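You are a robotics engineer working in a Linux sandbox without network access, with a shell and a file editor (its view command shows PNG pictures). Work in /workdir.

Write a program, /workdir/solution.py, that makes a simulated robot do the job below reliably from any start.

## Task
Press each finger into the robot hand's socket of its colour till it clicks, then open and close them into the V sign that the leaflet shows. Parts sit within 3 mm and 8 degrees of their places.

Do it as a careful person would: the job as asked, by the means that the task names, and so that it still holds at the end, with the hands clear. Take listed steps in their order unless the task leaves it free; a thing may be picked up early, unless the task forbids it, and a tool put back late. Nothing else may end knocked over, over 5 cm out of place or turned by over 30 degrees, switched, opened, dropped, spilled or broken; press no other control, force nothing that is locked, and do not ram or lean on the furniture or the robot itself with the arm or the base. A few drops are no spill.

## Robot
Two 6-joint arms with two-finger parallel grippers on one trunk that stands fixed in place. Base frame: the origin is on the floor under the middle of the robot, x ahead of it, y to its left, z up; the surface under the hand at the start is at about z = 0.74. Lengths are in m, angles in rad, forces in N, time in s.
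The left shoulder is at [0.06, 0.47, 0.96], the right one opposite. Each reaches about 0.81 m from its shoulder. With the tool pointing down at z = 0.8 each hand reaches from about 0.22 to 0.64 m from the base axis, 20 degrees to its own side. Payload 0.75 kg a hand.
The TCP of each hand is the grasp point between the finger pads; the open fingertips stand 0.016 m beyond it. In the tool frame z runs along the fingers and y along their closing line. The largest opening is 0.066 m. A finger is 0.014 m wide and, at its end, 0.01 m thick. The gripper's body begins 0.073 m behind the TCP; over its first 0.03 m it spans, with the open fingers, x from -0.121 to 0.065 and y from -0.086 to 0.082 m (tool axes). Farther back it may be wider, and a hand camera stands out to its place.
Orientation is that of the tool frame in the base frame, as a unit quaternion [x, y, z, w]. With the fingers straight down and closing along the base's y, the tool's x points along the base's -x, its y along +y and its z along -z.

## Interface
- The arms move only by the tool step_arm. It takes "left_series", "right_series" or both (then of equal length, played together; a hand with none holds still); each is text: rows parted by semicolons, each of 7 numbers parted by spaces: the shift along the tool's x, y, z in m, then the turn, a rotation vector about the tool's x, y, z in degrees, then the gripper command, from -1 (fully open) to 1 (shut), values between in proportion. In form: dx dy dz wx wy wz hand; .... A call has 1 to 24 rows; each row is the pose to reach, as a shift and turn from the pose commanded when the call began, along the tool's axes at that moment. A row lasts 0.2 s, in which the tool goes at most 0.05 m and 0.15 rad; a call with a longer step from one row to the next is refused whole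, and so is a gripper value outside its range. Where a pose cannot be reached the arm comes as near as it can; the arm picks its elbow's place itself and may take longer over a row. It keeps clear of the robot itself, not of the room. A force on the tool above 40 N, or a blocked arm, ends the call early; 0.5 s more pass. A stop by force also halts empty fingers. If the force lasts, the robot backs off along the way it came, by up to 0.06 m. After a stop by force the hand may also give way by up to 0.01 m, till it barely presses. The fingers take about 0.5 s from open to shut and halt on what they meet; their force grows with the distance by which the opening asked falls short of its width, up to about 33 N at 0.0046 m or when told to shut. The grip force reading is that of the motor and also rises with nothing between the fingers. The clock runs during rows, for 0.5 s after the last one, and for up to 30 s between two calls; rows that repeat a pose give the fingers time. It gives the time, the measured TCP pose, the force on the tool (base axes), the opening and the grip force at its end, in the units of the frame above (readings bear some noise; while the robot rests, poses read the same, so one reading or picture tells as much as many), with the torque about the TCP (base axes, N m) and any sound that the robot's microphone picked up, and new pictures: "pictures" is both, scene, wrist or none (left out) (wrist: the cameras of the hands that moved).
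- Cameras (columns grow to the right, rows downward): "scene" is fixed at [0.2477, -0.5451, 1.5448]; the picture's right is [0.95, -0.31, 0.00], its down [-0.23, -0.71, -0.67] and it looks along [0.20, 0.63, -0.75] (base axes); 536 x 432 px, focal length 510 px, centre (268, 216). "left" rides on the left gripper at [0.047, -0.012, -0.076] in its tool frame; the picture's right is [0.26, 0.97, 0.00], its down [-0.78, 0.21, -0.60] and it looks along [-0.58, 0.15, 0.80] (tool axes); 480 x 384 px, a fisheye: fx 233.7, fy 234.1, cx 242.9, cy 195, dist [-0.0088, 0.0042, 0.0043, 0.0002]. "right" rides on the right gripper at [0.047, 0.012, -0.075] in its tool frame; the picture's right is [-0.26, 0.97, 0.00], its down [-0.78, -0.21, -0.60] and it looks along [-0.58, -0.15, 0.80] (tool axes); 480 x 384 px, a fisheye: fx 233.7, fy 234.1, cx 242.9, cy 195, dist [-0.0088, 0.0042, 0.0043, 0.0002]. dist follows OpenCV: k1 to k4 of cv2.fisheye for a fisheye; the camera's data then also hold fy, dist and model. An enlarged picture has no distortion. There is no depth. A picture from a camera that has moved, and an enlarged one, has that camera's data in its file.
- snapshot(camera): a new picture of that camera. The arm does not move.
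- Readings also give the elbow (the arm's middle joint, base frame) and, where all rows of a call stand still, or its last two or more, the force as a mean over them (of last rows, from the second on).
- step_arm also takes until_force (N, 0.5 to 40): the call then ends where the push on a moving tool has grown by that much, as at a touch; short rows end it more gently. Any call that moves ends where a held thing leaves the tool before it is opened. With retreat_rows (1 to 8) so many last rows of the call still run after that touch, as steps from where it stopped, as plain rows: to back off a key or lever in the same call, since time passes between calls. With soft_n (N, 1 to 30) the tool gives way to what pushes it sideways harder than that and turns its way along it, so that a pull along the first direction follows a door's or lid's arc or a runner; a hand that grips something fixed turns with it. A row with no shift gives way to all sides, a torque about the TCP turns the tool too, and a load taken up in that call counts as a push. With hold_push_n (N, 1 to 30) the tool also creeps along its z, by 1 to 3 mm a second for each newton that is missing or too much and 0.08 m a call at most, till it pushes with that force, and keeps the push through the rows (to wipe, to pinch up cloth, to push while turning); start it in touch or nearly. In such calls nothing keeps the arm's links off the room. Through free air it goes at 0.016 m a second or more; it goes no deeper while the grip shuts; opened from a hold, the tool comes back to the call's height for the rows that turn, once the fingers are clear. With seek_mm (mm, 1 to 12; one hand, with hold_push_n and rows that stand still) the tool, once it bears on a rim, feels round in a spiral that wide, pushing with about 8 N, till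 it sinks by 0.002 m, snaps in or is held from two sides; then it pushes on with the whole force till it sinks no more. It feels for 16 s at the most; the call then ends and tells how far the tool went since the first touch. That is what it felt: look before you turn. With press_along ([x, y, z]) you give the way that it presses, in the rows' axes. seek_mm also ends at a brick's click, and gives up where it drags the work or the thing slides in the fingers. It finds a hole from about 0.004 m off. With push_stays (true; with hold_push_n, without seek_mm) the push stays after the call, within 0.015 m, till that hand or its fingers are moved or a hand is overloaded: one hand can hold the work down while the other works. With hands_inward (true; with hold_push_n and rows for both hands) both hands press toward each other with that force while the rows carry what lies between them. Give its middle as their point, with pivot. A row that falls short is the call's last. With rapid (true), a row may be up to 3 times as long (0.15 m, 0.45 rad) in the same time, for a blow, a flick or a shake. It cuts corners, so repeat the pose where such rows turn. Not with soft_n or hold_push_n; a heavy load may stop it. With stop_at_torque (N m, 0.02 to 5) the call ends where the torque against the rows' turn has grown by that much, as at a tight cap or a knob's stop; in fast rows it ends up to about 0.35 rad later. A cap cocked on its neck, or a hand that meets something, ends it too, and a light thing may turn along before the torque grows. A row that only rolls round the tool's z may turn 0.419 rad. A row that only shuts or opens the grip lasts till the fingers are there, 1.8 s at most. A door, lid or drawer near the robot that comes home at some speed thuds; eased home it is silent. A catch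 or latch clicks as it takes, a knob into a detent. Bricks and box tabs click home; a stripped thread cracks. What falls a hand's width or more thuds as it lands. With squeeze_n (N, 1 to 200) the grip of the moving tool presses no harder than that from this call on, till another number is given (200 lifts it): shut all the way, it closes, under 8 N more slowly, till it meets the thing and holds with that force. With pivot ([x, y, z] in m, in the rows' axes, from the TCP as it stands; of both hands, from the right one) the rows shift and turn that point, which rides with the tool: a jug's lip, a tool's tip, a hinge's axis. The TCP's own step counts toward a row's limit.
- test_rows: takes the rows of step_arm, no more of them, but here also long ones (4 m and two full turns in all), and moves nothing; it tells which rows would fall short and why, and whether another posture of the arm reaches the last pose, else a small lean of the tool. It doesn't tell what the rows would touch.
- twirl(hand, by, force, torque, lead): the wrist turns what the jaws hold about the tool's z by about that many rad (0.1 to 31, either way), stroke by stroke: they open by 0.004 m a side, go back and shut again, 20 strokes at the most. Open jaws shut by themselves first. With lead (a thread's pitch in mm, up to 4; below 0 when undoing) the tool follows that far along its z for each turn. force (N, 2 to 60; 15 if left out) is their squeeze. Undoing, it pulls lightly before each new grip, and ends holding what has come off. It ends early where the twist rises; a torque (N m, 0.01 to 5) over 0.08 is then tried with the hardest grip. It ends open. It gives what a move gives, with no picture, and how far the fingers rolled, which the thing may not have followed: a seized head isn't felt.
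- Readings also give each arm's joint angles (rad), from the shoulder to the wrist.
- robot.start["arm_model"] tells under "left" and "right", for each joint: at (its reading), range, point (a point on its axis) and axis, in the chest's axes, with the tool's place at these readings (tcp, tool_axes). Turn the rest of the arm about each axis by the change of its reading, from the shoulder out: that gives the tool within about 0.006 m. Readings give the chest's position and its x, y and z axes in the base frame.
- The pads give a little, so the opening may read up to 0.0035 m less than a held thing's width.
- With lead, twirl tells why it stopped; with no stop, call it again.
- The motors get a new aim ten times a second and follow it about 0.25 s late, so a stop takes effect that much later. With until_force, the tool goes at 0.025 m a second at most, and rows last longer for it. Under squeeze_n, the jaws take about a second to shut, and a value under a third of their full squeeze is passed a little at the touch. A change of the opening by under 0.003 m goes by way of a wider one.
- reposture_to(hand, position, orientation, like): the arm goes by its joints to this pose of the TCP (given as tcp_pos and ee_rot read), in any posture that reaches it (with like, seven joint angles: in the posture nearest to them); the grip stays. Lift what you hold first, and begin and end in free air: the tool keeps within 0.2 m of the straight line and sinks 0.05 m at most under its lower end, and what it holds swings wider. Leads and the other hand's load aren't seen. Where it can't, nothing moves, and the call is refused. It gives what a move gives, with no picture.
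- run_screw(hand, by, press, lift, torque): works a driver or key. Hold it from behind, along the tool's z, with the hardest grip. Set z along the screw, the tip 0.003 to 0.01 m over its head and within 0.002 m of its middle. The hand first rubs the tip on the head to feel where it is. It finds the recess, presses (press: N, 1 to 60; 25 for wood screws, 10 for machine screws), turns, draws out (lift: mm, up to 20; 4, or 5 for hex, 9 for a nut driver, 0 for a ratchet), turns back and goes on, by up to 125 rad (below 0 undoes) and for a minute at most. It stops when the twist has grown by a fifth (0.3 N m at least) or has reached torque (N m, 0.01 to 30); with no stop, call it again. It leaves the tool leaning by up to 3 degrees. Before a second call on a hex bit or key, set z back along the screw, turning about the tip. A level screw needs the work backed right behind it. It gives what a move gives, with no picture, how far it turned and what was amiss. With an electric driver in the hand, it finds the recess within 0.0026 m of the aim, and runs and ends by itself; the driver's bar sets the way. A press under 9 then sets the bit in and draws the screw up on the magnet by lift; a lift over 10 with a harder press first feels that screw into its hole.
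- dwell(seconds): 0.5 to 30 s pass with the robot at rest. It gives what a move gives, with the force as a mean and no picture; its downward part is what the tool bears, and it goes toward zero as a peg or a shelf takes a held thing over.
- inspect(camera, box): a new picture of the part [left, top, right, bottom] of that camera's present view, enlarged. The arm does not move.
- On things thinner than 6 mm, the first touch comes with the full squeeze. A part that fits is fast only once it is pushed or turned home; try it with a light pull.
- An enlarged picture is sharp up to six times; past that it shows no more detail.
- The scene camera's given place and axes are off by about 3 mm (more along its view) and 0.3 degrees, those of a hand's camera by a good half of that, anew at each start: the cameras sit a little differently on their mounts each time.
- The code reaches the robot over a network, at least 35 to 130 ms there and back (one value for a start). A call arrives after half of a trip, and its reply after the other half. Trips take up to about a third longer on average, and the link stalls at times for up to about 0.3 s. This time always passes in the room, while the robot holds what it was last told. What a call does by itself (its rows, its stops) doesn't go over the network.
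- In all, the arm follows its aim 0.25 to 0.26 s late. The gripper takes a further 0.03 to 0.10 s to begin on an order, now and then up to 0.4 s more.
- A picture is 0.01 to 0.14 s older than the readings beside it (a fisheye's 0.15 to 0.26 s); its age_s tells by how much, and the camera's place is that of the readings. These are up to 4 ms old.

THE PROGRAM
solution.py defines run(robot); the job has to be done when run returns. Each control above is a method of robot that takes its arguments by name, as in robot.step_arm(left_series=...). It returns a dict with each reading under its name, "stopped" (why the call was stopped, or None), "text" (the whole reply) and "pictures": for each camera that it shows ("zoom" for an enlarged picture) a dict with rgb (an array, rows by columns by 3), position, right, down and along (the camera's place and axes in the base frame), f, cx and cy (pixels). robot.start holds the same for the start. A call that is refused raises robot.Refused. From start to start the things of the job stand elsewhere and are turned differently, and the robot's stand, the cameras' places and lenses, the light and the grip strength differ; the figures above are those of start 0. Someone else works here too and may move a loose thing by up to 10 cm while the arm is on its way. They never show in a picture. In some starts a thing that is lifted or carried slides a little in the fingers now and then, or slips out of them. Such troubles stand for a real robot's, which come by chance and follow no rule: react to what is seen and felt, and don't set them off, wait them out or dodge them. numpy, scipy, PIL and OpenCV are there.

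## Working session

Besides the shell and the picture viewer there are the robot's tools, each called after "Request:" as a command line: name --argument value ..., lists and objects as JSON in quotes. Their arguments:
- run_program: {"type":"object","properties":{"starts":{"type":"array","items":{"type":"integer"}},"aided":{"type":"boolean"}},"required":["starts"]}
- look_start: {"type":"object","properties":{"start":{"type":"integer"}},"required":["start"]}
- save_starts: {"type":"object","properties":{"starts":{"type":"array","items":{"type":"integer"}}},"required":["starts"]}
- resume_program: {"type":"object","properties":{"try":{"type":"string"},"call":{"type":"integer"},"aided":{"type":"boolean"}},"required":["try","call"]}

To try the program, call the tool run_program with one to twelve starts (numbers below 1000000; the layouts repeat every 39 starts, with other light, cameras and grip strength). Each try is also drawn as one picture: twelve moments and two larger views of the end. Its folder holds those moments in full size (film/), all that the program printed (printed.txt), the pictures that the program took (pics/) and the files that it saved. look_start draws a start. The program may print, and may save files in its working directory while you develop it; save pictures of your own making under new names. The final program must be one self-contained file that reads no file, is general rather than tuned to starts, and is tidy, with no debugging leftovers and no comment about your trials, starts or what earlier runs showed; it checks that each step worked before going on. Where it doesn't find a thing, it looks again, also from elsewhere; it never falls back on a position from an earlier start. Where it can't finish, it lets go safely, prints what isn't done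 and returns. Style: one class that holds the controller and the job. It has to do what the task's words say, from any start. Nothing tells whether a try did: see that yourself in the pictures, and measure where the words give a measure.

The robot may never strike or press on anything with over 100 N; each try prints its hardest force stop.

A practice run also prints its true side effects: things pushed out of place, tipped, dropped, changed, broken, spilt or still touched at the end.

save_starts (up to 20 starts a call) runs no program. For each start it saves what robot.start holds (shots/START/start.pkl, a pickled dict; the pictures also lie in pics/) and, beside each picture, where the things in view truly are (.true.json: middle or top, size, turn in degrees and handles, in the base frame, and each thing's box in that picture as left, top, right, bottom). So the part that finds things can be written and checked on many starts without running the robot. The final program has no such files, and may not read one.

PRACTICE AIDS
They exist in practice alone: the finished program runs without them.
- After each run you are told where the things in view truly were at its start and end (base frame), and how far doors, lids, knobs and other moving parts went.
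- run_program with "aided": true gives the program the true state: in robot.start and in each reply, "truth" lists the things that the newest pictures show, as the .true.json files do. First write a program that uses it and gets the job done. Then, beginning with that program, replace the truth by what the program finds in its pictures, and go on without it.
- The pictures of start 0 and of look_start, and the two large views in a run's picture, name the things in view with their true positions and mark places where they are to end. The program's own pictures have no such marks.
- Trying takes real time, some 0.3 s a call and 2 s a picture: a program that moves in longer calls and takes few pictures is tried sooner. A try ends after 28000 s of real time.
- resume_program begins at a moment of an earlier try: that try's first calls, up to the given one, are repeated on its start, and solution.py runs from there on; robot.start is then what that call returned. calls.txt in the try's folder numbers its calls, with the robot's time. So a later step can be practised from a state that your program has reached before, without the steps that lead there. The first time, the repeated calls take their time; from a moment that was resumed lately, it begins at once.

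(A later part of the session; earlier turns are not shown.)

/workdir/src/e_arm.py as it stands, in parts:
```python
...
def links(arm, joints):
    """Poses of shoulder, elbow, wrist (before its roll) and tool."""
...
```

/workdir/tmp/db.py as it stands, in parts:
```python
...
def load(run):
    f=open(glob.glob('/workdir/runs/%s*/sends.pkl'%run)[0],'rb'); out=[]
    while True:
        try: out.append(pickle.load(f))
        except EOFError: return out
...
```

```bash
cd /workdir; cat > tmp/st.py <<'E'
import sys; sys.path.insert(0,'/workdir/dev')
from aid import *
arm,out=pickle.load(open('/workdir/runs/025_start3/stair.pkl','rb'))
a0=out[0][2]; T0=links(arm,a0)[-1]; r0=out[0][4]-out[0][3]
for k,(d,rows,aim,q,raw,F) in enumerate(out):
    if k%1: continue
    A,T=links(arm,aim)[-1],links(arm,q)[-1]
    print('%3d'%k,' '.join('%5.1f'%v for v in (A-T0)[:3,3]*1000),'|',' '.join('%5.1f'%v for v in (T-A)[:3,3]*1000),'|',' '.join('%4.0f'%v for v in (q-a0)*1000),'| lead',' '.join('%4.0f'%v for v in (aim-q)*1000),'| raw',' '.join('%3.0f'%v for v in (raw-q-r0)*1000)) if k<56 or k>=86 else None
E
python3 tmp/st.py
```

```text
  0   0.0   0.0   0.0 |  -2.0   1.6   2.9 |    1  -11    8   -2    1    5 | lead   -1   11   -8    2   -1   -5 | raw   0   0   0   0   0   0
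  1   0.0   0.0  -1.0 |  -1.6   1.4   4.0 |    0  -11    8   -1   -2    2 | lead   -0   11   -4    1   -2   -3 | raw   0   1  -0  -1   1   3
  2  -0.0   0.0  -2.0 |  -1.1   1.0   4.8 |    0  -11    9   -1   -6    1 | lead   -0   10   -0    1   -1   -3 | raw   0   1  -1  -1   2   2
  3  -0.0   0.0  -3.0 |  -0.9   1.0   4.4 |    0  -12   14   -1  -10   -1 | lead   -0    9   -1    1   -0   -3 | raw   1   1  -2  -1   2   3
  4  -0.0   0.0  -4.0 |  -0.7   0.9   5.1 |   -0  -11   14   -1  -11   -1 | lead    0    8    4    1   -3   -3 | raw   1   1  -1  -1   3   2
  5  -0.0   0.0  -5.0 |  -0.5   1.1   4.8 |   -1  -12   20   -1  -15   -3 | lead    1    8    2    1   -3   -2 | raw   1   1  -1  -1   2   4
  6  -0.0   0.0  -6.0 |  -0.4   1.0   5.6 |   -1  -11   20   -1  -16   -3 | lead    1    7    7    1   -6   -3 | raw   1   1  -1  -1   2   2
  7  -0.0   0.0  -7.0 |  -0.1   0.6   5.1 |   -0  -10   23   -1  -20   -4 | lead    0    6    8    1   -5   -3 | raw   1  -0   1  -1   2   3
  8  -0.0   0.0  -8.0 |  -0.0   0.8   4.0 |   -1   -8   27    0  -21   -3 | lead    1    3    8    0   -7   -5 | raw   2  -2   2  -2  -1   1
  9  -0.0   0.0  -9.0 |   0.2   0.7   2.6 |   -1   -9   36    1  -29   -6 | lead    1    3    4    0   -3   -3 | raw   2  -1  -0  -3   0   1
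 10  -0.0   0.0 -10.0 |   0.1   0.7   3.2 |   -1   -9   38    1  -31   -6 | lead    1    3    6    0   -5   -4 | raw   2   1  -0  -3   2   2
 11  -0.0   0.0 -11.0 |   0.2   0.7   4.1 |   -1   -9   38    1  -31   -6 | lead    1    2   10    0   -8   -5 | raw   2   1  -0  -3   2   2
 12  -0.0   0.0 -12.0 |   0.8   0.2   5.0 |   -1   -9   39   -0  -37   -7 | lead    1    2   12    1   -6   -5 | raw   2   1   0  -2   2   2
 13  -0.0   0.0 -13.0 |   0.6   0.5   3.5 |   -1  -10   48   -0  -42   -9 | lead    1    2    8    1   -4   -4 | raw   2   2  -1  -2   3   3
 14  -0.0   0.0 -12.0 |   0.5   0.6   2.3 |   -1   -8   46   -1  -38   -8 | lead    1    1    6    2   -4   -4 | raw   2   0   1  -1  -0   3
 15  -0.0   0.0 -11.0 |   0.5   0.6   1.2 |   -1   -8   46   -1  -39   -8 | lead    1    2    1    2   -1   -3 | raw   2   0   1  -1   0   3
 16  -0.0   0.0 -10.0 |   0.3   0.6   0.1 |   -1   -9   47   -1  -39   -8 | lead    1    3   -4    2    4   -2 | raw   1   1  -1  -1   1   3
 17  -0.0   0.0  -9.0 |  -0.1   0.9  -0.8 |   -0   -9   46   -1  -36   -7 | lead    0    3   -7    2    4   -2 | raw   1   1   0  -1   1   2
 18  -0.0   0.0  -8.0 |  -0.6   1.0  -0.9 |   -1   -9   43    0  -31   -8 | lead    1    4   -8    0    2    0 | raw   1   0  -0  -2   2   3
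 19  -0.0   0.0  -7.0 |  -0.7   0.9  -1.4 |   -0   -8   41    0  -29   -8 | lead    0    4  -10    0    4    0 | raw   1   0  -0  -2   2   2
 20  -0.0   0.0  -6.0 |  -0.8   1.4  -1.7 |   -0   -8   38   -1  -25   -9 | lead    0    4  -12    2    3    3 | raw   1   0   1  -1   1   3
 21  -0.0   0.0  -5.0 |  -1.2   1.6  -1.2 |   -0   -9   35   -1  -21   -7 | lead    0    6  -13    2    3    2 | raw   1   1  -1  -1   0   2
 22  -0.0   0.0  -4.0 |  -0.8   1.2   0.4 |   -0   -8   23   -1  -14   -7 | lead    0    5   -6    1   -0    3 | raw   1  -1   2  -1   1   2
 23  -0.0   0.0  -3.0 |  -1.1   1.4  -0.5 |   -1   -8   24    0  -13   -5 | lead    1    6  -10    0    2    2 | raw   1  -0  -0  -2   0   1
 24  -0.0   0.0  -2.0 |  -1.0   1.4  -1.3 |   -1   -7   22    0  -12   -5 | lead    1    6  -13    0    5    3 | raw   2  -1   1  -2  -1   1
 25  -0.0   0.0  -1.0 |  -1.0   1.5   0.8 |   -1   -8   13    1   -5   -5 | lead    1    7   -8   -0    1    4 | raw   2  -0  -0  -3  -1   3
 26  -0.0   0.0   0.0 |  -0.9   1.5  -0.0 |   -1   -7   11    1   -4   -5 | lead    1    7  -11   -1    4    5 | raw   2  -1   1  -1  -2   3
 27  -0.0   0.0   1.0 |  -0.9   1.7  -0.3 |   -2   -7    9    1   -1   -5 | lead    2    8  -14   -1    5    6 | raw   1  -1   1  -1   2   4
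 28  -0.0   0.0   0.0 |  -0.7   1.7   0.8 |   -2   -7    8    1   -1   -5 | lead    2    7   -8   -1    1    5 | raw   2  -2   2  -1   1   5
 29  -0.0   0.0  -1.0 |  -0.6   1.6   1.9 |   -2   -6    6    1   -0   -5 | lead    2    5   -2   -1   -4    4 | raw   2  -0   1  -1   1   4
 30  -0.0   0.0  -2.0 |  -0.4   1.2   3.0 |   -2   -7    8    1   -4   -3 | lead    2    5    1   -0   -3    1 | raw   1   1  -0  -1   0   2
 31  -0.0   0.0  -3.0 |   0.1   0.9   3.5 |   -2   -7   10    1   -9   -4 | lead    2    5    3   -1   -2    1 | raw   2   1  -1  -1   2   4
 32  -0.0   0.0  -4.0 |   0.1   0.9   4.3 |   -2   -7   11    1  -10   -2 | lead    2    5    6   -0   -5   -2 | raw   1   1   0  -1   3   2
 33  -0.0   0.0  -5.0 |   0.4   0.7   4.2 |   -2   -7   14    1  -13   -3 | lead    2    3    8   -0   -5   -2 | raw   2   0  -1  -1   1   3
 34  -0.0   0.0  -6.0 |   0.3   0.8   2.8 |   -2   -7   22    0  -18   -3 | lead    2    3    5    0   -4   -3 | raw   1   0  -0  -0   1   2
 35  -0.0   0.0  -7.0 |   0.6   0.8   2.9 |   -2   -6   24    1  -20   -4 | lead    2    2    7   -0   -5   -3 | raw   2   0   2  -1   2   4
 36  -0.0   0.0  -8.0 |   0.7   0.4   3.1 |   -1   -7   28   -1  -26   -2 | lead    1    2    7    2   -3   -6 | raw   1   1  -1   1   3   2
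 37  -0.0   0.0  -9.0 |   0.8   0.3   2.8 |   -1   -6   30    0  -28   -3 | lead    1    0    9    0   -5   -6 | raw   1  -0   2  -0   0   1
 38  -0.0   0.0 -10.0 |   0.9   0.1   3.5 |   -1   -6   32   -1  -31   -3 | lead    1    0   11    2   -5   -7 | raw   0   0   0   1   1   1
 39  -0.0   0.0 -11.0 |   1.0  -0.1   3.2 |   -0   -6   37   -1  -35   -4 | lead    0   -0   11    2   -4   -7 | raw   0   0  -1   1   2   2
 40  -0.0   0.0 -12.0 |   1.1   0.1   2.8 |   -1   -6   41    1  -37   -6 | lead    1   -1   11    0   -5   -6 | raw   1   2  -0  -1   1   2
 41  -0.0   0.0 -13.0 |   1.0   0.1   3.5 |   -1   -7   43    1  -39   -6 | lead    1   -1   13    0   -8   -7 | raw   1   2  -0  -1   0   2
 42   1.0   0.0 -13.0 |  -0.1   0.1   2.0 |   -1   -6   47   -1  -42   -9 | lead   -1    2    4    2   -2   -5 | raw   0   2  -0   1   2   1
 43   2.0   0.0 -13.0 |  -1.0   0.1   2.0 |   -1   -6   47   -1  -41   -9 | lead   -2    5   -1    2   -1   -6 | raw   0   2   0   1   2   1
 44   3.0   0.0 -13.0 |  -1.7   0.4   2.0 |   -2   -6   46   -1  -41  -10 | lead   -2    8   -6    2    1   -6 | raw   1   2   0   0   2   2
 45   4.0   0.0 -13.0 |  -2.0   0.8   3.4 |   -3   -6   42    0  -39  -11 | lead   -2   11   -7    2    2   -6 | raw   1   2  -2  -0   3   1
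 46   5.0   0.0 -13.0 |  -2.8   0.8   3.6 |   -4   -5   41    0  -38  -10 | lead   -3   14  -10    2    3   -7 | raw   1   1  -1  -0   2   1
 47   6.0   0.0 -13.0 |  -2.0   0.6   2.8 |   -6    1   34    1  -37  -12 | lead   -2   11   -9    2    4   -5 | raw   1   2  -1  -1   3   1
 48   7.0   0.0 -13.0 |  -2.4   0.8   3.2 |   -7    2   30    1  -35  -13 | lead   -3   13  -10    2    3   -6 | raw   1   1  -1  -1   2   1
 49   8.0   0.0 -13.0 |  -1.4   0.6   2.4 |   -9    9   22    1  -33  -15 | lead   -2   10   -7    2    4   -5 | raw   2   2  -1  -1   2   2
 50   9.0   0.0 -13.0 |  -1.7   0.6   2.7 |  -10   12   17    1  -31  -15 | lead   -2   10   -8    2    3   -5 | raw   1   1  -1  -1   3   3
 51  10.0   0.0 -13.0 |  -2.2   1.1   3.2 |  -12   12   15    2  -28  -16 | lead   -2   13  -10    2    3   -5 | raw   2   2  -3   0   4   1
 52  11.0   0.0 -13.0 |  -2.0   1.0   3.2 |  -14   18    5    4  -23  -19 | lead   -1   11   -7    0   -0   -3 | raw   2  -0   2  -2  -2   2
 53  12.0   0.0 -13.0 |  -2.3   0.9   3.2 |  -14   19    4    2  -24  -17 | lead   -2   13  -10    2    3   -5 | raw   1   2  -3  -0   6   0
 54  11.0   0.0 -13.0 |  -1.0   0.8   3.0 |  -14   20    3    2  -24  -17 | lead   -1    8   -4    2    1   -4 | raw   2   1  -2  -0   6   1
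 55  10.0   0.0 -13.0 |  -0.0   0.8   3.1 |  -14   21    2    2  -24  -17 | lead    1    5    2    1   -2   -4 | raw   2   2  -4  -0   5   1
 86  -0.0   0.0 -17.0 |   1.2   0.7   2.4 |   -5   -8   63    9  -53  -17 | lead    5   -2    9   -8   -7    0 | raw   1   2  -1  -1   3   3
 87  -0.0   0.0 -21.0 |   1.6   0.3   2.3 |   -6   -6   74   11  -64  -19 | lead    6   -5   14   -9  -10   -2 | raw   2   0   2  -3  -0   2
 88  -0.0   0.0 -25.0 |   1.9   0.2   1.9 |   -5   -6   88    9  -76  -22 | lead    5   -7   16   -7  -11   -3 | raw   1  -0   2  -1  -0   3
 89  -0.0   0.0 -29.0 |   1.9   0.3   1.0 |   -6   -8  107   10  -93  -27 | lead    6   -6   12   -7   -8   -1 | raw   1   1  -1  -2   1   3
 90  -0.0   0.0 -33.0 |   2.3  -0.0   0.5 |   -5   -6  118    9 -105  -30 | lead    5   -9   15   -5   -9   -2 | raw   1  -1   1  -1   1   2
 91  -0.0   0.0 -37.0 |   2.3   0.3   0.2 |   -5   -7  135   10 -119  -35 | lead    5   -8   12   -5   -8   -1 | raw   1   1   1  -2   1   4
 92  -0.0   0.0 -33.0 |   1.6   0.7  -3.9 |   -5   -6  133    9 -113  -33 | lead    5   -8    0   -5   -1    1 | raw   1  -0   3  -1  -2   2
 93  -0.0   0.0 -29.0 |   0.9   1.1  -5.1 |   -5   -6  123    8 -100  -34 | lead    5   -8   -4   -5   -1    5 | raw   0  -0   2  -0  -2   2
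 94  -0.0   0.0 -25.0 |   0.3   0.8  -4.0 |   -4   -7  108    9  -86  -29 | lead    4   -5   -5   -7   -1    4 | raw   2   1  -0  -1   1   1
 95  -0.0   0.0 -21.0 |   0.3   1.0  -3.6 |   -5   -7   94   10  -73  -26 | lead    5   -4   -6   -8   -0    5 | raw   3   1   1  -2   0   2
 96  -0.0   0.0 -17.0 |  -0.0   1.0  -2.3 |   -5   -9   79   10  -60  -22 | lead    5   -1   -7   -9    0    5 | raw   3   0  -1  -2   1   2
 97  -0.0   0.0 -13.0 |  -0.1   0.9  -1.0 |   -5   -9   61   10  -47  -17 | lead    5    1   -6   -9    0    4 | raw   2   0  -1  -2   3   3
 98  -0.0   0.0 -17.0 |   0.9   0.4   3.2 |   -5   -7   59    9  -50  -18 | lead    5   -2   13   -8  -10    1 | raw   2   1   1  -1   2   3
 99  -0.0   0.0 -21.0 |   1.2  -0.1   1.5 |   -5   -7   77   11  -67  -21 | lead    5   -5   10   -9   -7   -0 | raw   2   0   0  -3   0   2
100  -0.0   0.0 -25.0 |   1.4   0.2   0.5 |   -4   -6   92    9  -78  -20 | lead    4   -7   11   -6   -9   -5 | raw   2  -0   3  -1  -2   1
101  -0.0   0.0 -29.0 |   1.7  -0.3   1.0 |   -4   -7  105   10  -93  -26 | lead    4   -7   13   -7   -8   -3 | raw   2   0   0  -2   0   1
102  -0.0   0.0 -33.0 |   1.6  -0.0   0.3 |   -4   -7  121   10 -105  -30 | lead    4   -8   12   -6   -9   -2 | raw   2   0   1  -2   0   2
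103  -0.0   0.0 -37.0 |   1.8  -0.1  -0.5 |   -4   -6  135    9 -118  -34 | lead    4   -9   13   -5   -9   -3 | raw   2  -0   2  -1  -0   2
104  -0.0   0.0 -33.0 |   0.7   0.5  -4.9 |   -3   -9  140    9 -118  -33 | lead    3   -6   -7   -5    4    1 | raw   1   2  -1  -1   3   2
105  -0.0   0.0 -29.0 |   0.4   0.6  -4.6 |   -4   -7  124   10 -101  -33 | lead    4   -6   -5   -7    0    5 | raw   2  -1   1  -2  -0   3
106  -0.0   0.0 -25.0 |  -0.1   0.5  -4.1 |   -3   -8  109    9  -87  -28 | lead    3   -5   -6   -6   -0    3 | raw   1  -1   2  -1  -0   2
107  -0.0   0.0 -21.0 |  -0.2   0.4  -3.5 |   -3   -8   95    9  -76  -26 | lead    3   -3   -7   -7    2    6 | raw   1   0  -1  -1   2   2
108  -0.0   0.0 -17.0 |  -0.3   0.7  -2.7 |   -3   -8   78    9  -60  -22 | lead    3   -2   -6   -7   -0    5 | raw   1  -1   1  -1   0   3
109  -0.0   0.0 -13.0 |  -0.4   0.6  -1.0 |   -4   -9   61   10  -46  -18 | lead    4    1   -5   -9    0    5 | raw   2   0  -1  -2   1   2
```

```bash
cd /workdir; ls; wc -l src/*.py dev/*.py; cat tmp/sol_full.py
```

```text
__pycache__
dev
mont.py
pics
runs
shots
solution.py
src
start0
tmp
tr.sh
ts.sh
    69 src/a_geometry.py
    68 src/b_shapes.py
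    76 src/c_models.py
   231 src/d_vision.py
    79 src/e_arm.py
    82 src/f_room.py
   165 src/g_grips.py
    48 src/m_job.py
   235 src/p_plan.py
    94 src/q_moves.py
    98 src/r_look.py
   157 src/s_fetch.py
    51 src/t_pose.py
   120 dev/aid.py
    41 dev/ba.py
    50 dev/base.py
   103 dev/ctl.py
    40 dev/fit_fing.py
    30 dev/fit_fing2.py
    20 dev/fit_hand.py
    16 dev/layouts.py
    14 dev/lib.py
    15 dev/off.py
     9 dev/plot.py
    59 dev/pm.py
    52 dev/tools.py
  2022 total
import sys; sys.path.insert(0,'/workdir/dev')
from aid import *
AFTER={'green':('blue','yellow'),'red':('yellow',)}
def run(robot):
    j=Dev(Spy(robot)); j.from_truth(); todo=['blue','yellow','green','red','orange']
    try:
        while todo:
            for n in todo:
                if any(m in todo for m in AFTER.get(n,())): continue
                ch=grips(n,j.fingers[n].bends)
                p=j.fetch_plan(n,[o for side in SIDES for o in j.picks(n,side,ch)],ch)
                if p: break
            if p is None: print('no plan',todo); return
            print(n,ps(p)); j.fetch(n,p); todo.remove(n)
        for n in SIGN: j.pose_finger(n)
        for side in SIDES: j.park(side)
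    except Exception as e:
        log(traceback.format_exc()); print(repr(e))
    j.dump()
```

```bash
cd /workdir; cat src/a_geometry.py src/b_shapes.py src/c_models.py
```

```text
import functools
import itertools
from types import SimpleNamespace

import cv2
import numpy as np
from scipy.sparse.csgraph import dijkstra
from scipy.spatial import ConvexHull
from scipy.spatial.transform import Rotation

MM = 0.001
DEG = np.pi / 180
X, Y, Z = np.eye(3)


# ---------------------------------------------------------------- poses

def pose(turn=(0, 0, 0), at=(0, 0, 0)):
    """4 x 4 pose from a rotation vector and a position."""
    T = np.eye(4)
    T[:3, :3] = cv2.Rodrigues(np.asarray(turn, float))[0]
    T[:3, 3] = at
    return T


def shift(x=0.0, y=0.0, z=0.0):
    T = np.eye(4)
    T[:3, 3] = x, y, z
    return T


def spin(axis, degrees):
    return pose(axis * degrees * DEG)


def inv(T):
    U = np.eye(4)
    U[:3, :3] = T[:3, :3].T
    U[:3, 3] = -U[:3, :3] @ T[:3, 3]
    return U


def carry(T, points):
    return np.asarray(points) @ T[:3, :3].T + T[:3, 3]


def turn_of(T):
    return Rotation.from_matrix(T[:3, :3]).as_rotvec()


def unit(v):
    return v / np.maximum(np.linalg.norm(v, axis=-1, keepdims=True), 1e-12)


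def between(A, B, t):
    """The pose a share t of the way from A to B."""
    D = inv(A) @ B
    return A @ pose(turn_of(D) * t, D[:3, 3] * t)


def apart(A, B):
    """Distance and angle between two poses."""
    D = inv(A) @ B
    return np.linalg.norm(D[:3, 3]), np.linalg.norm(turn_of(D))


def heading(T):
    return np.degrees(np.arctan2(T[1, 0], T[0, 0]))


# ---------------------------------------------------------------- shapes (drawn in mm)

WHITE, BLACK, SHADE, RED, ORANGE, YELLOW, GREEN, BLUE, UNKNOWN = range(9)


def outline(half_x, half_y, radius=0.0, steps=4):
    """Corner points of a rounded rectangle, counter-clockwise."""
    points = []
    for k, (sx, sy) in enumerate([(1, 1), (-1, 1), (-1, -1), (1, -1)]):
        for a in np.radians(90 * k + np.linspace(0, 90, steps + 1 if radius else 1)):
            points.append([sx * (half_x - radius) + radius * np.cos(a), sy * (half_y - radius) + radius * np.sin(a)])
    return np.array(points)


def circle(radius, steps=24):
    a = np.arange(steps) * 2 * np.pi / steps
    return radius * np.c_[np.cos(a), np.sin(a)]


def stack(*layers, at=(0, 0)):
    """Points of (outline, height) layers."""
    return np.vstack([np.c_[points + at, np.full(len(points), z)] for points, z in layers])


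def prism(points, z0, z1, at=(0, 0)):
    return stack((points, z0), (points, z1), at=at)


def edge_samples(a, b, normals, tones, spacing):
    """Rows of point, direction, the two faces' normals, inner and outer tone and share of the length."""
    length = np.linalg.norm(b - a)
    n = max(1, round(length / spacing))
    return [np.r_[a + (b - a) * (i + 0.5) / n, (b - a) / length, *normals, *tones, length / n] for i in range(n)]


def solid(points, tone, sharp=False, spacing=1.5):
    """A convex solid. Its silhouette counts as an edge, and so do its creases if it is sharp."""
    points = np.asarray(points, float) * MM
    hull = ConvexHull(points)
    rows = []
    for i, near in enumerate(hull.neighbors):
        for k, j in enumerate(near):
            if j > i and hull.equations[i, :3] @ hull.equations[j, :3] < 0.9999:
                a, b = points[np.delete(hull.simplices[i], k)]
                rows += edge_samples(a, b, hull.equations[[i, j], :3], (tone, UNKNOWN), spacing * MM)
    middle = (points.min(0) + points.max(0)) / 2
    return SimpleNamespace(planes=np.unique(hull.equations.round(7), axis=0), middle=middle, tone=tone, sharp=sharp,
                           radius=np.linalg.norm(points - middle, axis=1).max(), edges=np.array(rows), marks=[])


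def mark(host, points, normal, inside, outside, spacing=1.5, slope=0.0):
    """Draws a closed line (counter-clockwise about normal) on a solid; slope leans its face inward."""
    points = np.asarray(points, float) * MM
    for a, b in zip(points, np.roll(points, -1, 0)):
        outward = unit(np.cross(b - a, normal))
        host.marks += edge_samples(a, b, (unit(normal - slope * outward), outward), (inside, outside), spacing * MM)


def body(*solids):
    """A rigid group of solids with all their edge samples in one table."""
    rows = [np.c_[table, np.full((len(table), 3), (i, kind, s.sharp))]
            for i, s in enumerate(solids) for kind, table in enumerate((s.edges, s.marks)) if len(table)]
    t = np.vstack(rows)
    return SimpleNamespace(solids=solids, point=t[:, :3], direction=t[:, 3:6], n1=t[:, 6:9], n2=t[:, 9:12],
                           inside=t[:, 12].astype(int), outside=t[:, 13].astype(int), length=t[:, 14],
                           owner=t[:, 15].astype(int), drawn=t[:, 16] > 0, sharp=t[:, 17] > 0)



# ---------------------------------------------------------------- the parts
# The hand's frame sits on the middle of its top face, with the palm toward -y. A finger's frame sits under its
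# collar and is turned like the hand once it is in its socket. The holder's frame sits on the thumb's slot.

def finger_shape(tone, slot, socket, hinge, lengths):
    """A finger: a base with peg and collar, then one segment for each length, each on a hinge about its x."""
    hinge = shift(z=18 * MM) @ hinge
    section, arc = outline(8.8, 8.3, 4.7), np.radians(np.arange(0, 181, 20))
    cheek = np.vstack([8.2 * np.c_[np.cos(arc), np.sin(arc)], [[-8.2, -10], [8.2, -10]]])

    def cheeks(T):
        return [solid(carry(T, prism(cheek, 4.8 * s, 9.2 * s)[:, [2, 0, 1]] * MM) / MM, WHITE, True) for s in (1, -1)]

    def shaft(end):
        return [solid(prism(circle(7, 16), -4.6, 4.6)[:, [2, 0, 1]], WHITE), solid(prism(outline(4.6, 6), 0, 11), WHITE),
                solid(prism(section, 11, end), WHITE)]

    peg = prism(np.array([[3.4, -4.5], [5.8, 4.5], [-5.8, 4.5], [-3.4, -4.5]]), -14, 0)
    bodies = [body(solid(prism(outline(9.15, 8.9), 0, 8.7), tone), solid(peg, tone), *cheeks(hinge))]
    bodies += [body(*shaft(length - 10), *cheeks(shift(z=length * MM))) for length in lengths[:-1]]
    end = lengths[-1]
    dome = [(section * scale, end - drop) for scale, drop in ((1, 17), (1, 9.9), (0.94, 5.8), (0.78, 2.3), (0.54, 0))]
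    bodies.append(body(*shaft(end - 17), solid(stack(*dome), tone)))
    return SimpleNamespace(tone=tone, slot=shift(slot * MM), socket=shift(*np.array(socket) * MM), hinge=hinge,
                           lengths=np.array(lengths) * MM, bodies=bodies)


FINGERS = {"blue": finger_shape(BLUE, -92, (-36, 0, 0), spin(Y, -8), (34.3, 35)),
           "red": finger_shape(RED, -46, (36, 0, 0), spin(Y, 12), (39.1, 43.2)),
           "orange": finger_shape(ORANGE, 0, (64, -24, -62), spin(Z, -90), (59.2,)),
           "green": finger_shape(GREEN, 46, (-12, 0, 0), spin(Y, -7), (40.2, 42.1)),
           "yellow": finger_shape(YELLOW, 92, (12, 0, 0), spin(Y, -7), (45.1, 44.5))}


def segments(name, T, bends):
    """Poses of a finger's base and segments, for its hinges' angles in degrees."""
    shape = FINGERS[name]
    poses, joint = [T], T @ shape.hinge
    for length, bend in zip(shape.lengths, bends):
        poses.append(joint @ spin(X, bend))
        joint = poses[-1] @ shift(z=length)
    return poses


def hand_shape():
    bar = solid(prism(outline(50, 13, 4), -16, 0), WHITE, True, 2)
    block = solid(prism(outline(13, 13, 4), -78, -62, at=(64, -24)), WHITE, True, 2)
    rim = np.array([[4.6, -6], [7.7, 6], [-7.7, 6], [-4.6, -6]])
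    hole = np.array([[3.7, -4.8], [6.2, 4.8], [-6.2, 4.8], [-3.7, -4.8]])
    for name, finger in FINGERS.items():
        host, (x, y, z) = block if name == "orange" else bar, finger.socket[:3, 3] / MM
        mark(host, stack((rim, z), at=(x, y)), Z, WHITE, WHITE)
        mark(host, stack((hole, z - 1.0), at=(x, y)), Z, SHADE, WHITE, slope=1.0)
        mark(host, prism(circle(5.2, 16), y - 13.3, 0, at=(x, z - 7.7))[:16, [0, 2, 1]], -Y, finger.tone, WHITE)
    palm = stack(*[(outline(half, 13, 3, 2), z) for half, z in ((50, -16), (49, -48), (24, -86))])
    strut = prism(np.array([[20, -13], [44, 8], [76, -14], [76, -35], [54, -36]]), -85, -78)
    column = stack((circle(28, 32), -98), (circle(30, 32), -100), (circle(33.5, 32), -135))
    plate = stack((outline(76, 68, 12), -156), (outline(76, 68, 12), -148), (outline(68, 59, 1, 2), -140))
    return body(bar, block, *[solid(points, tone, spacing=4) for points, tone in (
        (palm, WHITE), (prism(outline(20.6, 16.8, 3, 2), -98, -86), WHITE), (strut, WHITE), (column, BLACK),
        (prism(circle(36, 32), -140, -135), BLACK), (plate, WHITE))])


HAND = hand_shape()
HOLDER = body(solid(prism(outline(114.6, 24.6), -36, 0, at=(0, 8)), BLACK, spacing=3))
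JAW_MIDDLE = shift(x=4.2 * MM)
JAW_TIP = solid([[s * x, y, z] for s in (1, -1) for x, y, z in (
    (5.1, -0.2, 15.1), (5.1, 0.3, 15.1), (24, 5, -39), (12.6, 25, -30))], BLACK)
JAW = body(JAW_TIP, solid(prism(outline(26, 10), -75, -36, at=(0, 17)), BLACK))


def jaws(T, opening, shape=JAW):
    return [(shape, T @ JAW_MIDDLE @ spin(Z, turn) @ shift(y=opening / 2)) for turn in (0, 180)]
```

```bash
cd /workdir; cat src/d_vision.py src/e_arm.py
```

```text
# ---------------------------------------------------------------- matching shapes to pictures

GREY = np.ones(3) / 3
TINTS = {RED: (1, -0.5, -0.5), ORANGE: (1, -0.15, -0.85), YELLOW: (0.55, 0.45, -1), GREEN: (-0.65, 1, -0.35),
         BLUE: (-0.8, -0.2, 1)}
CHANNELS = np.array([TINTS.get(tone, GREY) for tone in range(9)], np.float32)


def camera_pose(picture):
    u, _, vt = np.linalg.svd(np.column_stack([picture["right"], picture["down"], picture["along"]]))
    T = shift(*picture["position"])
    T[:3, :3] = u @ vt
    return T


def project(picture, points):
    """Pixel positions of points given in the camera's frame."""
    flat, depth = points[..., :2], points[..., 2:]
    if picture.get("model") == "fisheye":
        angle = np.arctan2(np.linalg.norm(flat, axis=-1, keepdims=True), depth)
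        ideal = unit(flat) * angle * np.polyval([*picture["dist"][::-1], 1], angle ** 2)
    else:
        ideal = flat / np.maximum(depth, 1e-4)
    return ideal * [picture["f"], picture.get("fy", picture["f"])] + [picture["cx"] - 0.5, picture["cy"] - 0.5]


def first_hit(scene, rays, skip=None, grow=None):
    """Range and tone of the first solid that each unit ray from the camera meets. scene: (body, pose) pairs."""
    reach, tone = np.full(len(rays), np.inf), np.full(len(rays), UNKNOWN)
    for b, (thing, T) in enumerate(scene):
        eye, local = inv(T)[:3, 3], rays @ T[:3, :3]
        margin = grow[b] if grow else 0.0
        for i, s in enumerate(thing.solids):
            to = s.middle - eye
            near = to @ to - (local @ to) ** 2 < (s.radius + 2 * margin) ** 2
            if skip is not None:
                near &= (skip[0] != b) | (skip[1] != i)
            near = np.flatnonzero(near)
            rate = local[near] @ s.planes[:, :3].T
            t = (margin - s.planes[:, :3] @ eye - s.planes[:, 3]) / np.where(np.abs(rate) < 1e-9, 1e-9, rate)
            enter = np.where(rate < 0, t, -np.inf).max(1, initial=-np.inf)
            leave = np.where(rate >= 0, t, np.inf).min(1, initial=np.inf)
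            hit = (enter < leave) & (leave > 0) & (enter < reach[near])
            reach[near[hit]], tone[near[hit]] = enter[hit], s.tone
    return reach, tone


def visible_edges(picture, scene, blockers=(), most=900):
    """Samples of the scene's edges that the picture should show, each with the contrast to expect across it."""
    rows = []
    for b, (thing, T) in enumerate(scene):
        view = unit(inv(T)[:3, 3] - thing.point)
        f1, f2 = (thing.n1 * view).sum(1), (thing.n2 * view).sum(1)
        rim = (f1 * f2 < 0) & ~thing.drawn
        crease = thing.sharp & ~thing.drawn & (np.minimum(f1, f2) > 0.15) & ((thing.n1 * thing.n2).sum(1) < 0.8)
        i = np.flatnonzero(rim | crease | thing.drawn & (f1 > 0.2))
        outward = np.where(thing.drawn[i, None], thing.n2[i], thing.n1[i] + thing.n2[i])
        rows.append(np.c_[thing.point[i], carry(T, thing.point[i]), thing.direction[i] @ T[:3, :3].T,
                          outward @ T[:3, :3].T, thing.length[i], np.full(len(i), b), thing.owner[i], thing.inside[i],
                          thing.outside[i], rim[i], crease[i]])
    t = np.vstack(rows)
    pixel = project(picture, t[:, 3:6])
    height, width = picture["rgb"].shape[:2]
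    keep = np.flatnonzero((t[:, 5] > 0.01) & (pixel > 3).all(1) & (pixel < [width - 4, height - 4]).all(1))
    keep = keep[::max(1, len(keep) // (2 * most))]
    t, pixel = t[keep], pixel[keep]
    point, link, owner = t[:, 3:6], t[:, 13].astype(int), t[:, 14].astype(int)
    inside, outside, rim, crease = t[:, 15].astype(int), t[:, 16].astype(int), t[:, 17] > 0, t[:, 18] > 0
    ray, distance = unit(point), np.linalg.norm(point, axis=1)
    across = unit(np.cross(ray, t[:, 6:9]))
    across *= np.where((across * t[:, 9:12]).sum(1) < 0, -1, 1)[:, None]
    step = np.maximum(0.4 * MM, distance / picture["f"])[:, None]
    beyond, tone = first_hit(scene, unit(point + step * across), (link, owner))
    within, _ = first_hit(scene, unit(point - step * across), (link, owner))
    seen = within > distance - 1.0 * MM
    outside = np.where(rim, tone, np.where(crease, inside, outside))
    seen &= ~(rim & (outside == inside) & ((beyond < distance + 3 * MM) | (inside != WHITE)))
    if blockers:
        screen, _ = first_hit(blockers, ray, grow=[1.0 * MM] * len(blockers))
        seen &= screen > distance - 1.5 * MM
        outside = np.where(rim & (screen < beyond), BLACK, outside)
        seen &= (inside != BLACK) | ~np.isfinite(screen)
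    tangent = project(picture, point + 0.1 * MM * t[:, 6:9]) - pixel
    normal = unit(tangent[:, ::-1] * [1, -1])
    normal *= np.where((normal * (project(picture, point + 0.1 * MM * across) - pixel)).sum(1) < 0, -1, 1)[:, None]

    tinted_in, tinted_out = np.isin(inside, list(TINTS)), np.isin(outside, list(TINTS))
    channel = np.where(tinted_in, inside, np.where(tinted_out, outside, WHITE))
    rise = np.select([tinted_in, tinted_out, inside == outside, np.isin(inside, (BLACK, SHADE)), outside == BLACK],
                     [-1, 1, 0, 1, -1], 0)
    trust = np.select([tinted_in | tinted_out, rise != 0, outside == UNKNOWN], [2.0, 1.0, 0.6], 0.4)
    weight = trust * t[:, 12] * np.linalg.norm(tangent, axis=1) / (0.1 * MM)
    i = np.flatnonzero(seen & (weight > 0))
    return SimpleNamespace(local=t[i, :3], link=link[i], pixel=pixel[i], normal=normal[i], channel=channel[i],
                           rise=rise[i], weight=weight[i])


def gradients(picture, blur):
    """Gradient of each tone's channel; a clear step gives about 1 or more."""
    cache = picture.setdefault("gradients", {})
    if blur not in cache:
        rgb = cv2.GaussianBlur(picture["rgb"].astype(np.float32), (0, 0), blur)
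        level = 0.5 * cv2.dilate(rgb.max(2), np.ones((7, 7))) + 0.25 * np.percentile(rgb, 95) + 5
        gain = (16 * np.hypot(blur, 0.8) / level)[..., None]
        cache[blur] = [cv2.Sobel(rgb, cv2.CV_32F, dx, 1 - dx, scale=1 / 8) @ CHANNELS.T * gain for dx in (1, 0)]
    return cache[blur]


def contrast(gx, gy, nx, ny, rise):
    """How well a gradient shows an edge with this normal; rise is the sign to expect, or 0 for either."""
    over, askew = gx * nx + gy * ny, np.abs(gx * ny - gy * nx)
    return np.maximum(np.where(rise == 0, np.abs(over), over * rise) - 0.7 * askew, 0)


def nearest_edges(picture, edges, span):
    """How far along its normal each sample finds its edge, and how sure that is."""
    steps = np.linspace(-span, span, 2 * int(min(2 * span, 14)) + 1)
    at = edges.pixel[:, None] + steps[:, None] * edges.normal[:, None]
    u, v = np.clip(at, 0, np.array(picture["rgb"].shape[1::-1]) - 1.001).transpose(2, 0, 1)
    i, j, channel = v.astype(int), u.astype(int), edges.channel[:, None]
    a, b = v - i, u - j
    gx, gy = [(g[i, j, channel] * (1 - b) + g[i, j + 1, channel] * b) * (1 - a)
              + (g[i + 1, j, channel] * (1 - b) + g[i + 1, j + 1, channel] * b) * a
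              for g in gradients(picture, 0.7 if span < 6 else 1.5)]
    value = contrast(gx, gy, edges.normal[:, :1], edges.normal[:, 1:], edges.rise[:, None])
    left, mid, right = value[:, :-2], value[:, 1:-1], value[:, 2:]
    strength = mid / (mid + 0.6) * (mid > left) * (mid >= right)
    i, k = np.arange(len(mid)), np.argmax(strength * np.exp(-0.8 * (steps[1:-1] / span) ** 2), 1)
    fine = 0.5 * (right - left)[i, k] / np.maximum((2 * mid - left - right)[i, k], 1e-6)
    return steps[k + 1] + np.clip(fine, -0.5, 0.5) * (steps[1] - steps[0]), strength[i, k]


def linearised(view, edges, x):
    """Pixel positions of the edge samples at parameters x, and their derivatives."""
    def pixels(parameters):
        poses = np.array([T for _, T in view.build(parameters)])[edges.link]
        return project(view.picture, np.einsum("nij,nj->ni", poses[:, :3, :3], edges.local) + poses[:, :3, 3])

    at = pixels(x)
    return at, np.stack([pixels(x + d) - at for d in 1e-3 * np.eye(len(x))], 2) * 1e3


def guesses(view, count, stride=3):
    """The likeliest parameters, by trying many turns of the shapes at every slide across the picture."""
    chance, size = np.random.default_rng(0), view.size
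    edges = visible_edges(view.picture, view.build(np.zeros(size)), view.blockers(np.zeros(size)))
    if len(edges.weight) < 10:
        return []
    total = np.cumsum(edges.weight)
    some = np.searchsorted(total, np.linspace(0, total[-1], 242)[1:-1])
    edges = SimpleNamespace(**{key: value[some] for key, value in vars(edges).items()})
    at, J = linearised(view, edges, np.zeros(size))
    mean = J.mean(0)
    slide_to_x = mean.T @ np.linalg.inv(mean @ mean.T + 1e-6 * np.eye(2))
    reach = int(np.clip(2.8 * np.linalg.norm(mean, 2), 2 * stride, 100) / stride)
    slides = stride * (np.moveaxis(np.indices((2 * reach + 1,) * 2)[::-1], 0, 2) - reach)

    direction = np.round(np.arctan2(edges.normal[:, 1], edges.normal[:, 0]) / (np.pi / 8)).astype(int)
    kinds, kind = np.unique(np.c_[edges.channel, edges.rise, direction], axis=0, return_inverse=True)
    gx, gy = [g[::stride, ::stride] for g in gradients(view.picture, 0.75 * stride)]
    maps = np.array([contrast(gx[..., c], gy[..., c], np.cos(d * np.pi / 8), np.sin(d * np.pi / 8), r) for c, r, d in kinds])
    maps = np.pad(maps / (maps + 0.6), [(0, 0), (2 * reach,) * 2, (2 * reach,) * 2], constant_values=0.1).astype(np.float32)
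    windows = np.lib.stride_tricks.sliding_window_view(maps, slides.shape[:2], (1, 2))

    def tried(x):
        x = x - slide_to_x @ mean @ x
        u, v = np.clip(np.round((at + J @ x) / stride).astype(int) + reach, 0, np.array(windows.shape[2:0:-1]) - 1).T
        slid = x + slides @ slide_to_x.T
        score = windows[kind.ravel(), v, u].mean(0) * np.exp(-0.01 * (slid ** 2).sum(2))
        return score.max(), slid.reshape(-1, size)[score.argmax()]

    trials = [tried(x) for x in chance.normal(0, 1, (250, size)) * np.linspace(0, 1.5, 250)[:, None] ** 0.3]
    for jitter in (0.5, 0.25):
        trials = sorted(trials, key=lambda trial: -trial[0])[:12]
        trials += [tried(x + chance.normal(0, jitter, size)) for _, x in trials for _ in range(10)]
    found = []
    for _, x in sorted(trials, key=lambda trial: -trial[0]):
        if len(found) < count and all(np.linalg.norm(J @ (x - other), axis=1).mean() > 2 * stride for other in found):
            found.append(x)
    return found


def refine(views, x):
    """Moves the parameters till the shapes' edges lie on the pictures'. Tells how much of each body's edges was found."""
    for stage, reach in enumerate((9, 9, 6, 6, 4, 3, 2.5, 2.5)):
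        if stage in (0, 2, 5):
            samples = [visible_edges(view.picture, view.build(x), view.blockers(x)) for view in views]
        rows = []
        for view, edges in zip(views, samples):
            edges.pixel, J = linearised(view, edges, x)
            rows.append((np.einsum("nij,ni->nj", J, edges.normal), *nearest_edges(view.picture, edges, reach), edges.weight, edges.link))
        J, gap, strength, weight, link = map(np.concatenate, zip(*rows))
        move = np.zeros(len(x))
        for _ in range(4):
            w = weight * strength / 8 / (1 + ((gap - J @ move) / (0.3 * reach)) ** 2) ** 2
            H = J.T * w @ J + np.eye(len(x))
            move = np.linalg.solve(H, J.T @ (w * gap) - (stage >= 5) * x / (1 + x ** 2 / 4))
        x = x + move
    found = weight * ((np.abs(gap - J @ move) < 1.2) & (strength > 0.25))
    share = found.sum() / (weight.sum() + 10)
    return SimpleNamespace(x=x, error=np.sqrt(np.diag(np.linalg.inv(H))), share=share, link=link, weight=weight, found=found,
                           score=np.sqrt(share * found.sum()) * np.exp(-0.01 * x @ x))


def fit(views, search):
    """Fits the views' common parameters, each of which is expected within about 1 of 0.

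    A view has a picture, build(parameters) and blockers(parameters), which give (body, pose in the camera's
    frame) pairs: of what is to be matched, and of what may hide it.
    """
    starts = [np.zeros(views[0].size)] + [x for view in views if search for x in guesses(view, 4 // len(views))]
    return max((refine(views, x) for x in starts), key=lambda result: result.score)


def camera_mount(picture, tool, opening):
    """A wrist camera's true pose in its tool's frame, from where it shows the jaws."""
    def mount(x):
        return shift(*1.7 * MM * x) @ inv(tool) @ camera_pose(picture)

    tip = body(JAW_TIP)
    view = SimpleNamespace(picture=picture, build=lambda x: jaws(inv(mount(x)), opening, tip), blockers=lambda x: [], size=3)
    return mount(fit([view], True).x)


def in_view(lens, camera, points, blockers, depth=0.0):
    """Which points a camera at this pose has in its picture, at most a depth behind the blockers' surfaces."""
    points, blockers = carry(inv(camera), points), [(thing, inv(camera) @ T) for thing, T in blockers]
    pixel = project(lens, points)
    inside = ((pixel > 15) & (pixel < np.array(lens["rgb"].shape[1::-1]) - 15)).all(1)
    return inside & (first_hit(blockers, unit(points))[0] > np.linalg.norm(points, axis=1) - depth)

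# ---------------------------------------------------------------- arm kinematics

def arm_geometry(model, chest):
    """Link lengths, joint senses and ranges of a waist-shoulder-elbow arm with a three-axis wrist."""
    real = [0, 1, 3, 4, 5, 6]
    shoulder, elbow, wrist = np.array(model["point"])[[1, 3, 5]]
    sense = np.sign(model["axis"][0][2])
    upper = np.linalg.norm(elbow - shoulder)
    return SimpleNamespace(real=real, shoulder=shoulder + chest, upper=upper, fore=np.linalg.norm(wrist - elbow),
                           tool=np.linalg.norm(model["tcp"] - wrist), sense=np.array([sense, 1, 1, sense, 1, sense]),
                           crook=np.arccos((elbow - shoulder)[2] / upper) - model["at"][1],
                           limits=np.array(model["range"])[real])


def links(arm, joints):
    """Poses of shoulder, elbow, wrist (before its roll) and tool."""
    q = joints * arm.sense
    shoulder = pose(Z * q[0], arm.shoulder) @ pose(Y * (q[1] + arm.crook))
    elbow = shoulder @ pose(Y * (q[2] - arm.crook), Z * arm.upper)
    wrist = elbow @ pose(Z * q[3], Z * arm.fore) @ pose(Y * q[4])
    return shoulder, elbow, wrist, wrist @ pose(Z * q[5], Z * arm.tool)


def posture(arm, T):
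    """Joint angles, elbow up and wrist bent forward, that put the tool at T (one pose or an array of them)."""
    wrist = T[..., :3, 3] - arm.tool * T[..., :3, 2] - arm.shoulder
    span = np.linalg.norm(wrist, axis=-1)
    bend = np.arccos(np.clip((span ** 2 - arm.upper ** 2 - arm.fore ** 2) / (2 * arm.upper * arm.fore), -1, 1))
    lean = np.arccos(wrist[..., 2] / span) - np.arctan2(arm.fore * np.sin(bend), arm.upper + arm.fore * np.cos(bend))
    waist = np.arctan2(wrist[..., 1], wrist[..., 0])
    cw, sw, cp, sp = np.cos(waist), np.sin(waist), np.cos(lean + bend), np.sin(lean + bend)
    forearm = np.array([[cw * cp, sw * cp, -sp], [-sw, cw, 0 * cw], [cw * sp, sw * sp, cp]])
    R = np.einsum("ij...,...jk->ik...", forearm, T[..., :3, :3])
    return arm.sense * np.stack([waist, lean - arm.crook, bend + arm.crook, np.arctan2(R[1, 2], R[0, 2]),
                                 np.arccos(np.clip(R[2, 2], -1, 1)), np.arctan2(R[2, 1], -R[2, 0])], -1)


def strain(arm, joints, spare=0.12):
    """A cost that grows toward the joints' limits, straight joints and the folded elbow, and is infinite close to them."""
    lowest = np.maximum(arm.limits[:, 0], [-np.inf, -np.inf, arm.crook + 0.2, -np.inf, 0.2, -np.inf])
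    highest = np.minimum(arm.limits[:, 1], [np.inf, np.inf, 2.75, np.inf, np.inf, np.inf])
    slack = np.minimum(joints - lowest, highest - joints) - spare
    return np.where(slack.min(-1) > 0, 2 * np.exp(-np.abs(slack) / 0.2).sum(-1), np.inf)


def dead_band(arm, joints):
    """How far each joint's aim can lie below and above its angle before it moves; the shoulder's takes in the sag."""
    wrist = links(arm, joints)[2][:3, 3] - arm.shoulder
    return -0.001 * np.array([2, 7 + 72 * np.hypot(*wrist[:2]), 11, 1, 4, 1.5]), 0.001 * np.array([2, 0, 1, 1, 1.5, 1.5])


def best_way(stops, crowding):
    """Joint angles, one for each row, that lead from the first stop to the second by way of any others; or None.

    A leg costs its rows and their crowding(joints), which is worked out only for legs that promise the best way.
    """
    def leg(a, b):
        return np.linspace(stops[a], stops[b], int(rows[a, b]) + 2)[1:]

    change = np.abs(stops[:, None] - stops)
    rows = np.maximum(change @ (0.55, 0.55, 0.42, 0.15, 0.22, 0.06) / 0.04, change.sum(2) / 0.13)
    cost, known = 1 + 1.6 * rows, set()
    for _ in range(1500):
        previous, way = dijkstra(cost, indices=1, return_predecessors=True)[1], [0]
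        while way[-1] > 1 or len(way) == 1:
            way.append(previous[way[-1]])
        if way[-1] < 0:
            break
        legs = list(zip(way, way[1:]))
        if known.issuperset(legs):
            return np.vstack([leg(a, b) for a, b in legs])
        for a, b in set(legs) - known:
            total = 1 + rows[a, b]
            for joints in leg(a, b):
                total += crowding(joints) if np.isfinite(total) else 0
            cost[a, b] = cost[b, a] = total
            known.update({(a, b), (b, a)})
    return None
```

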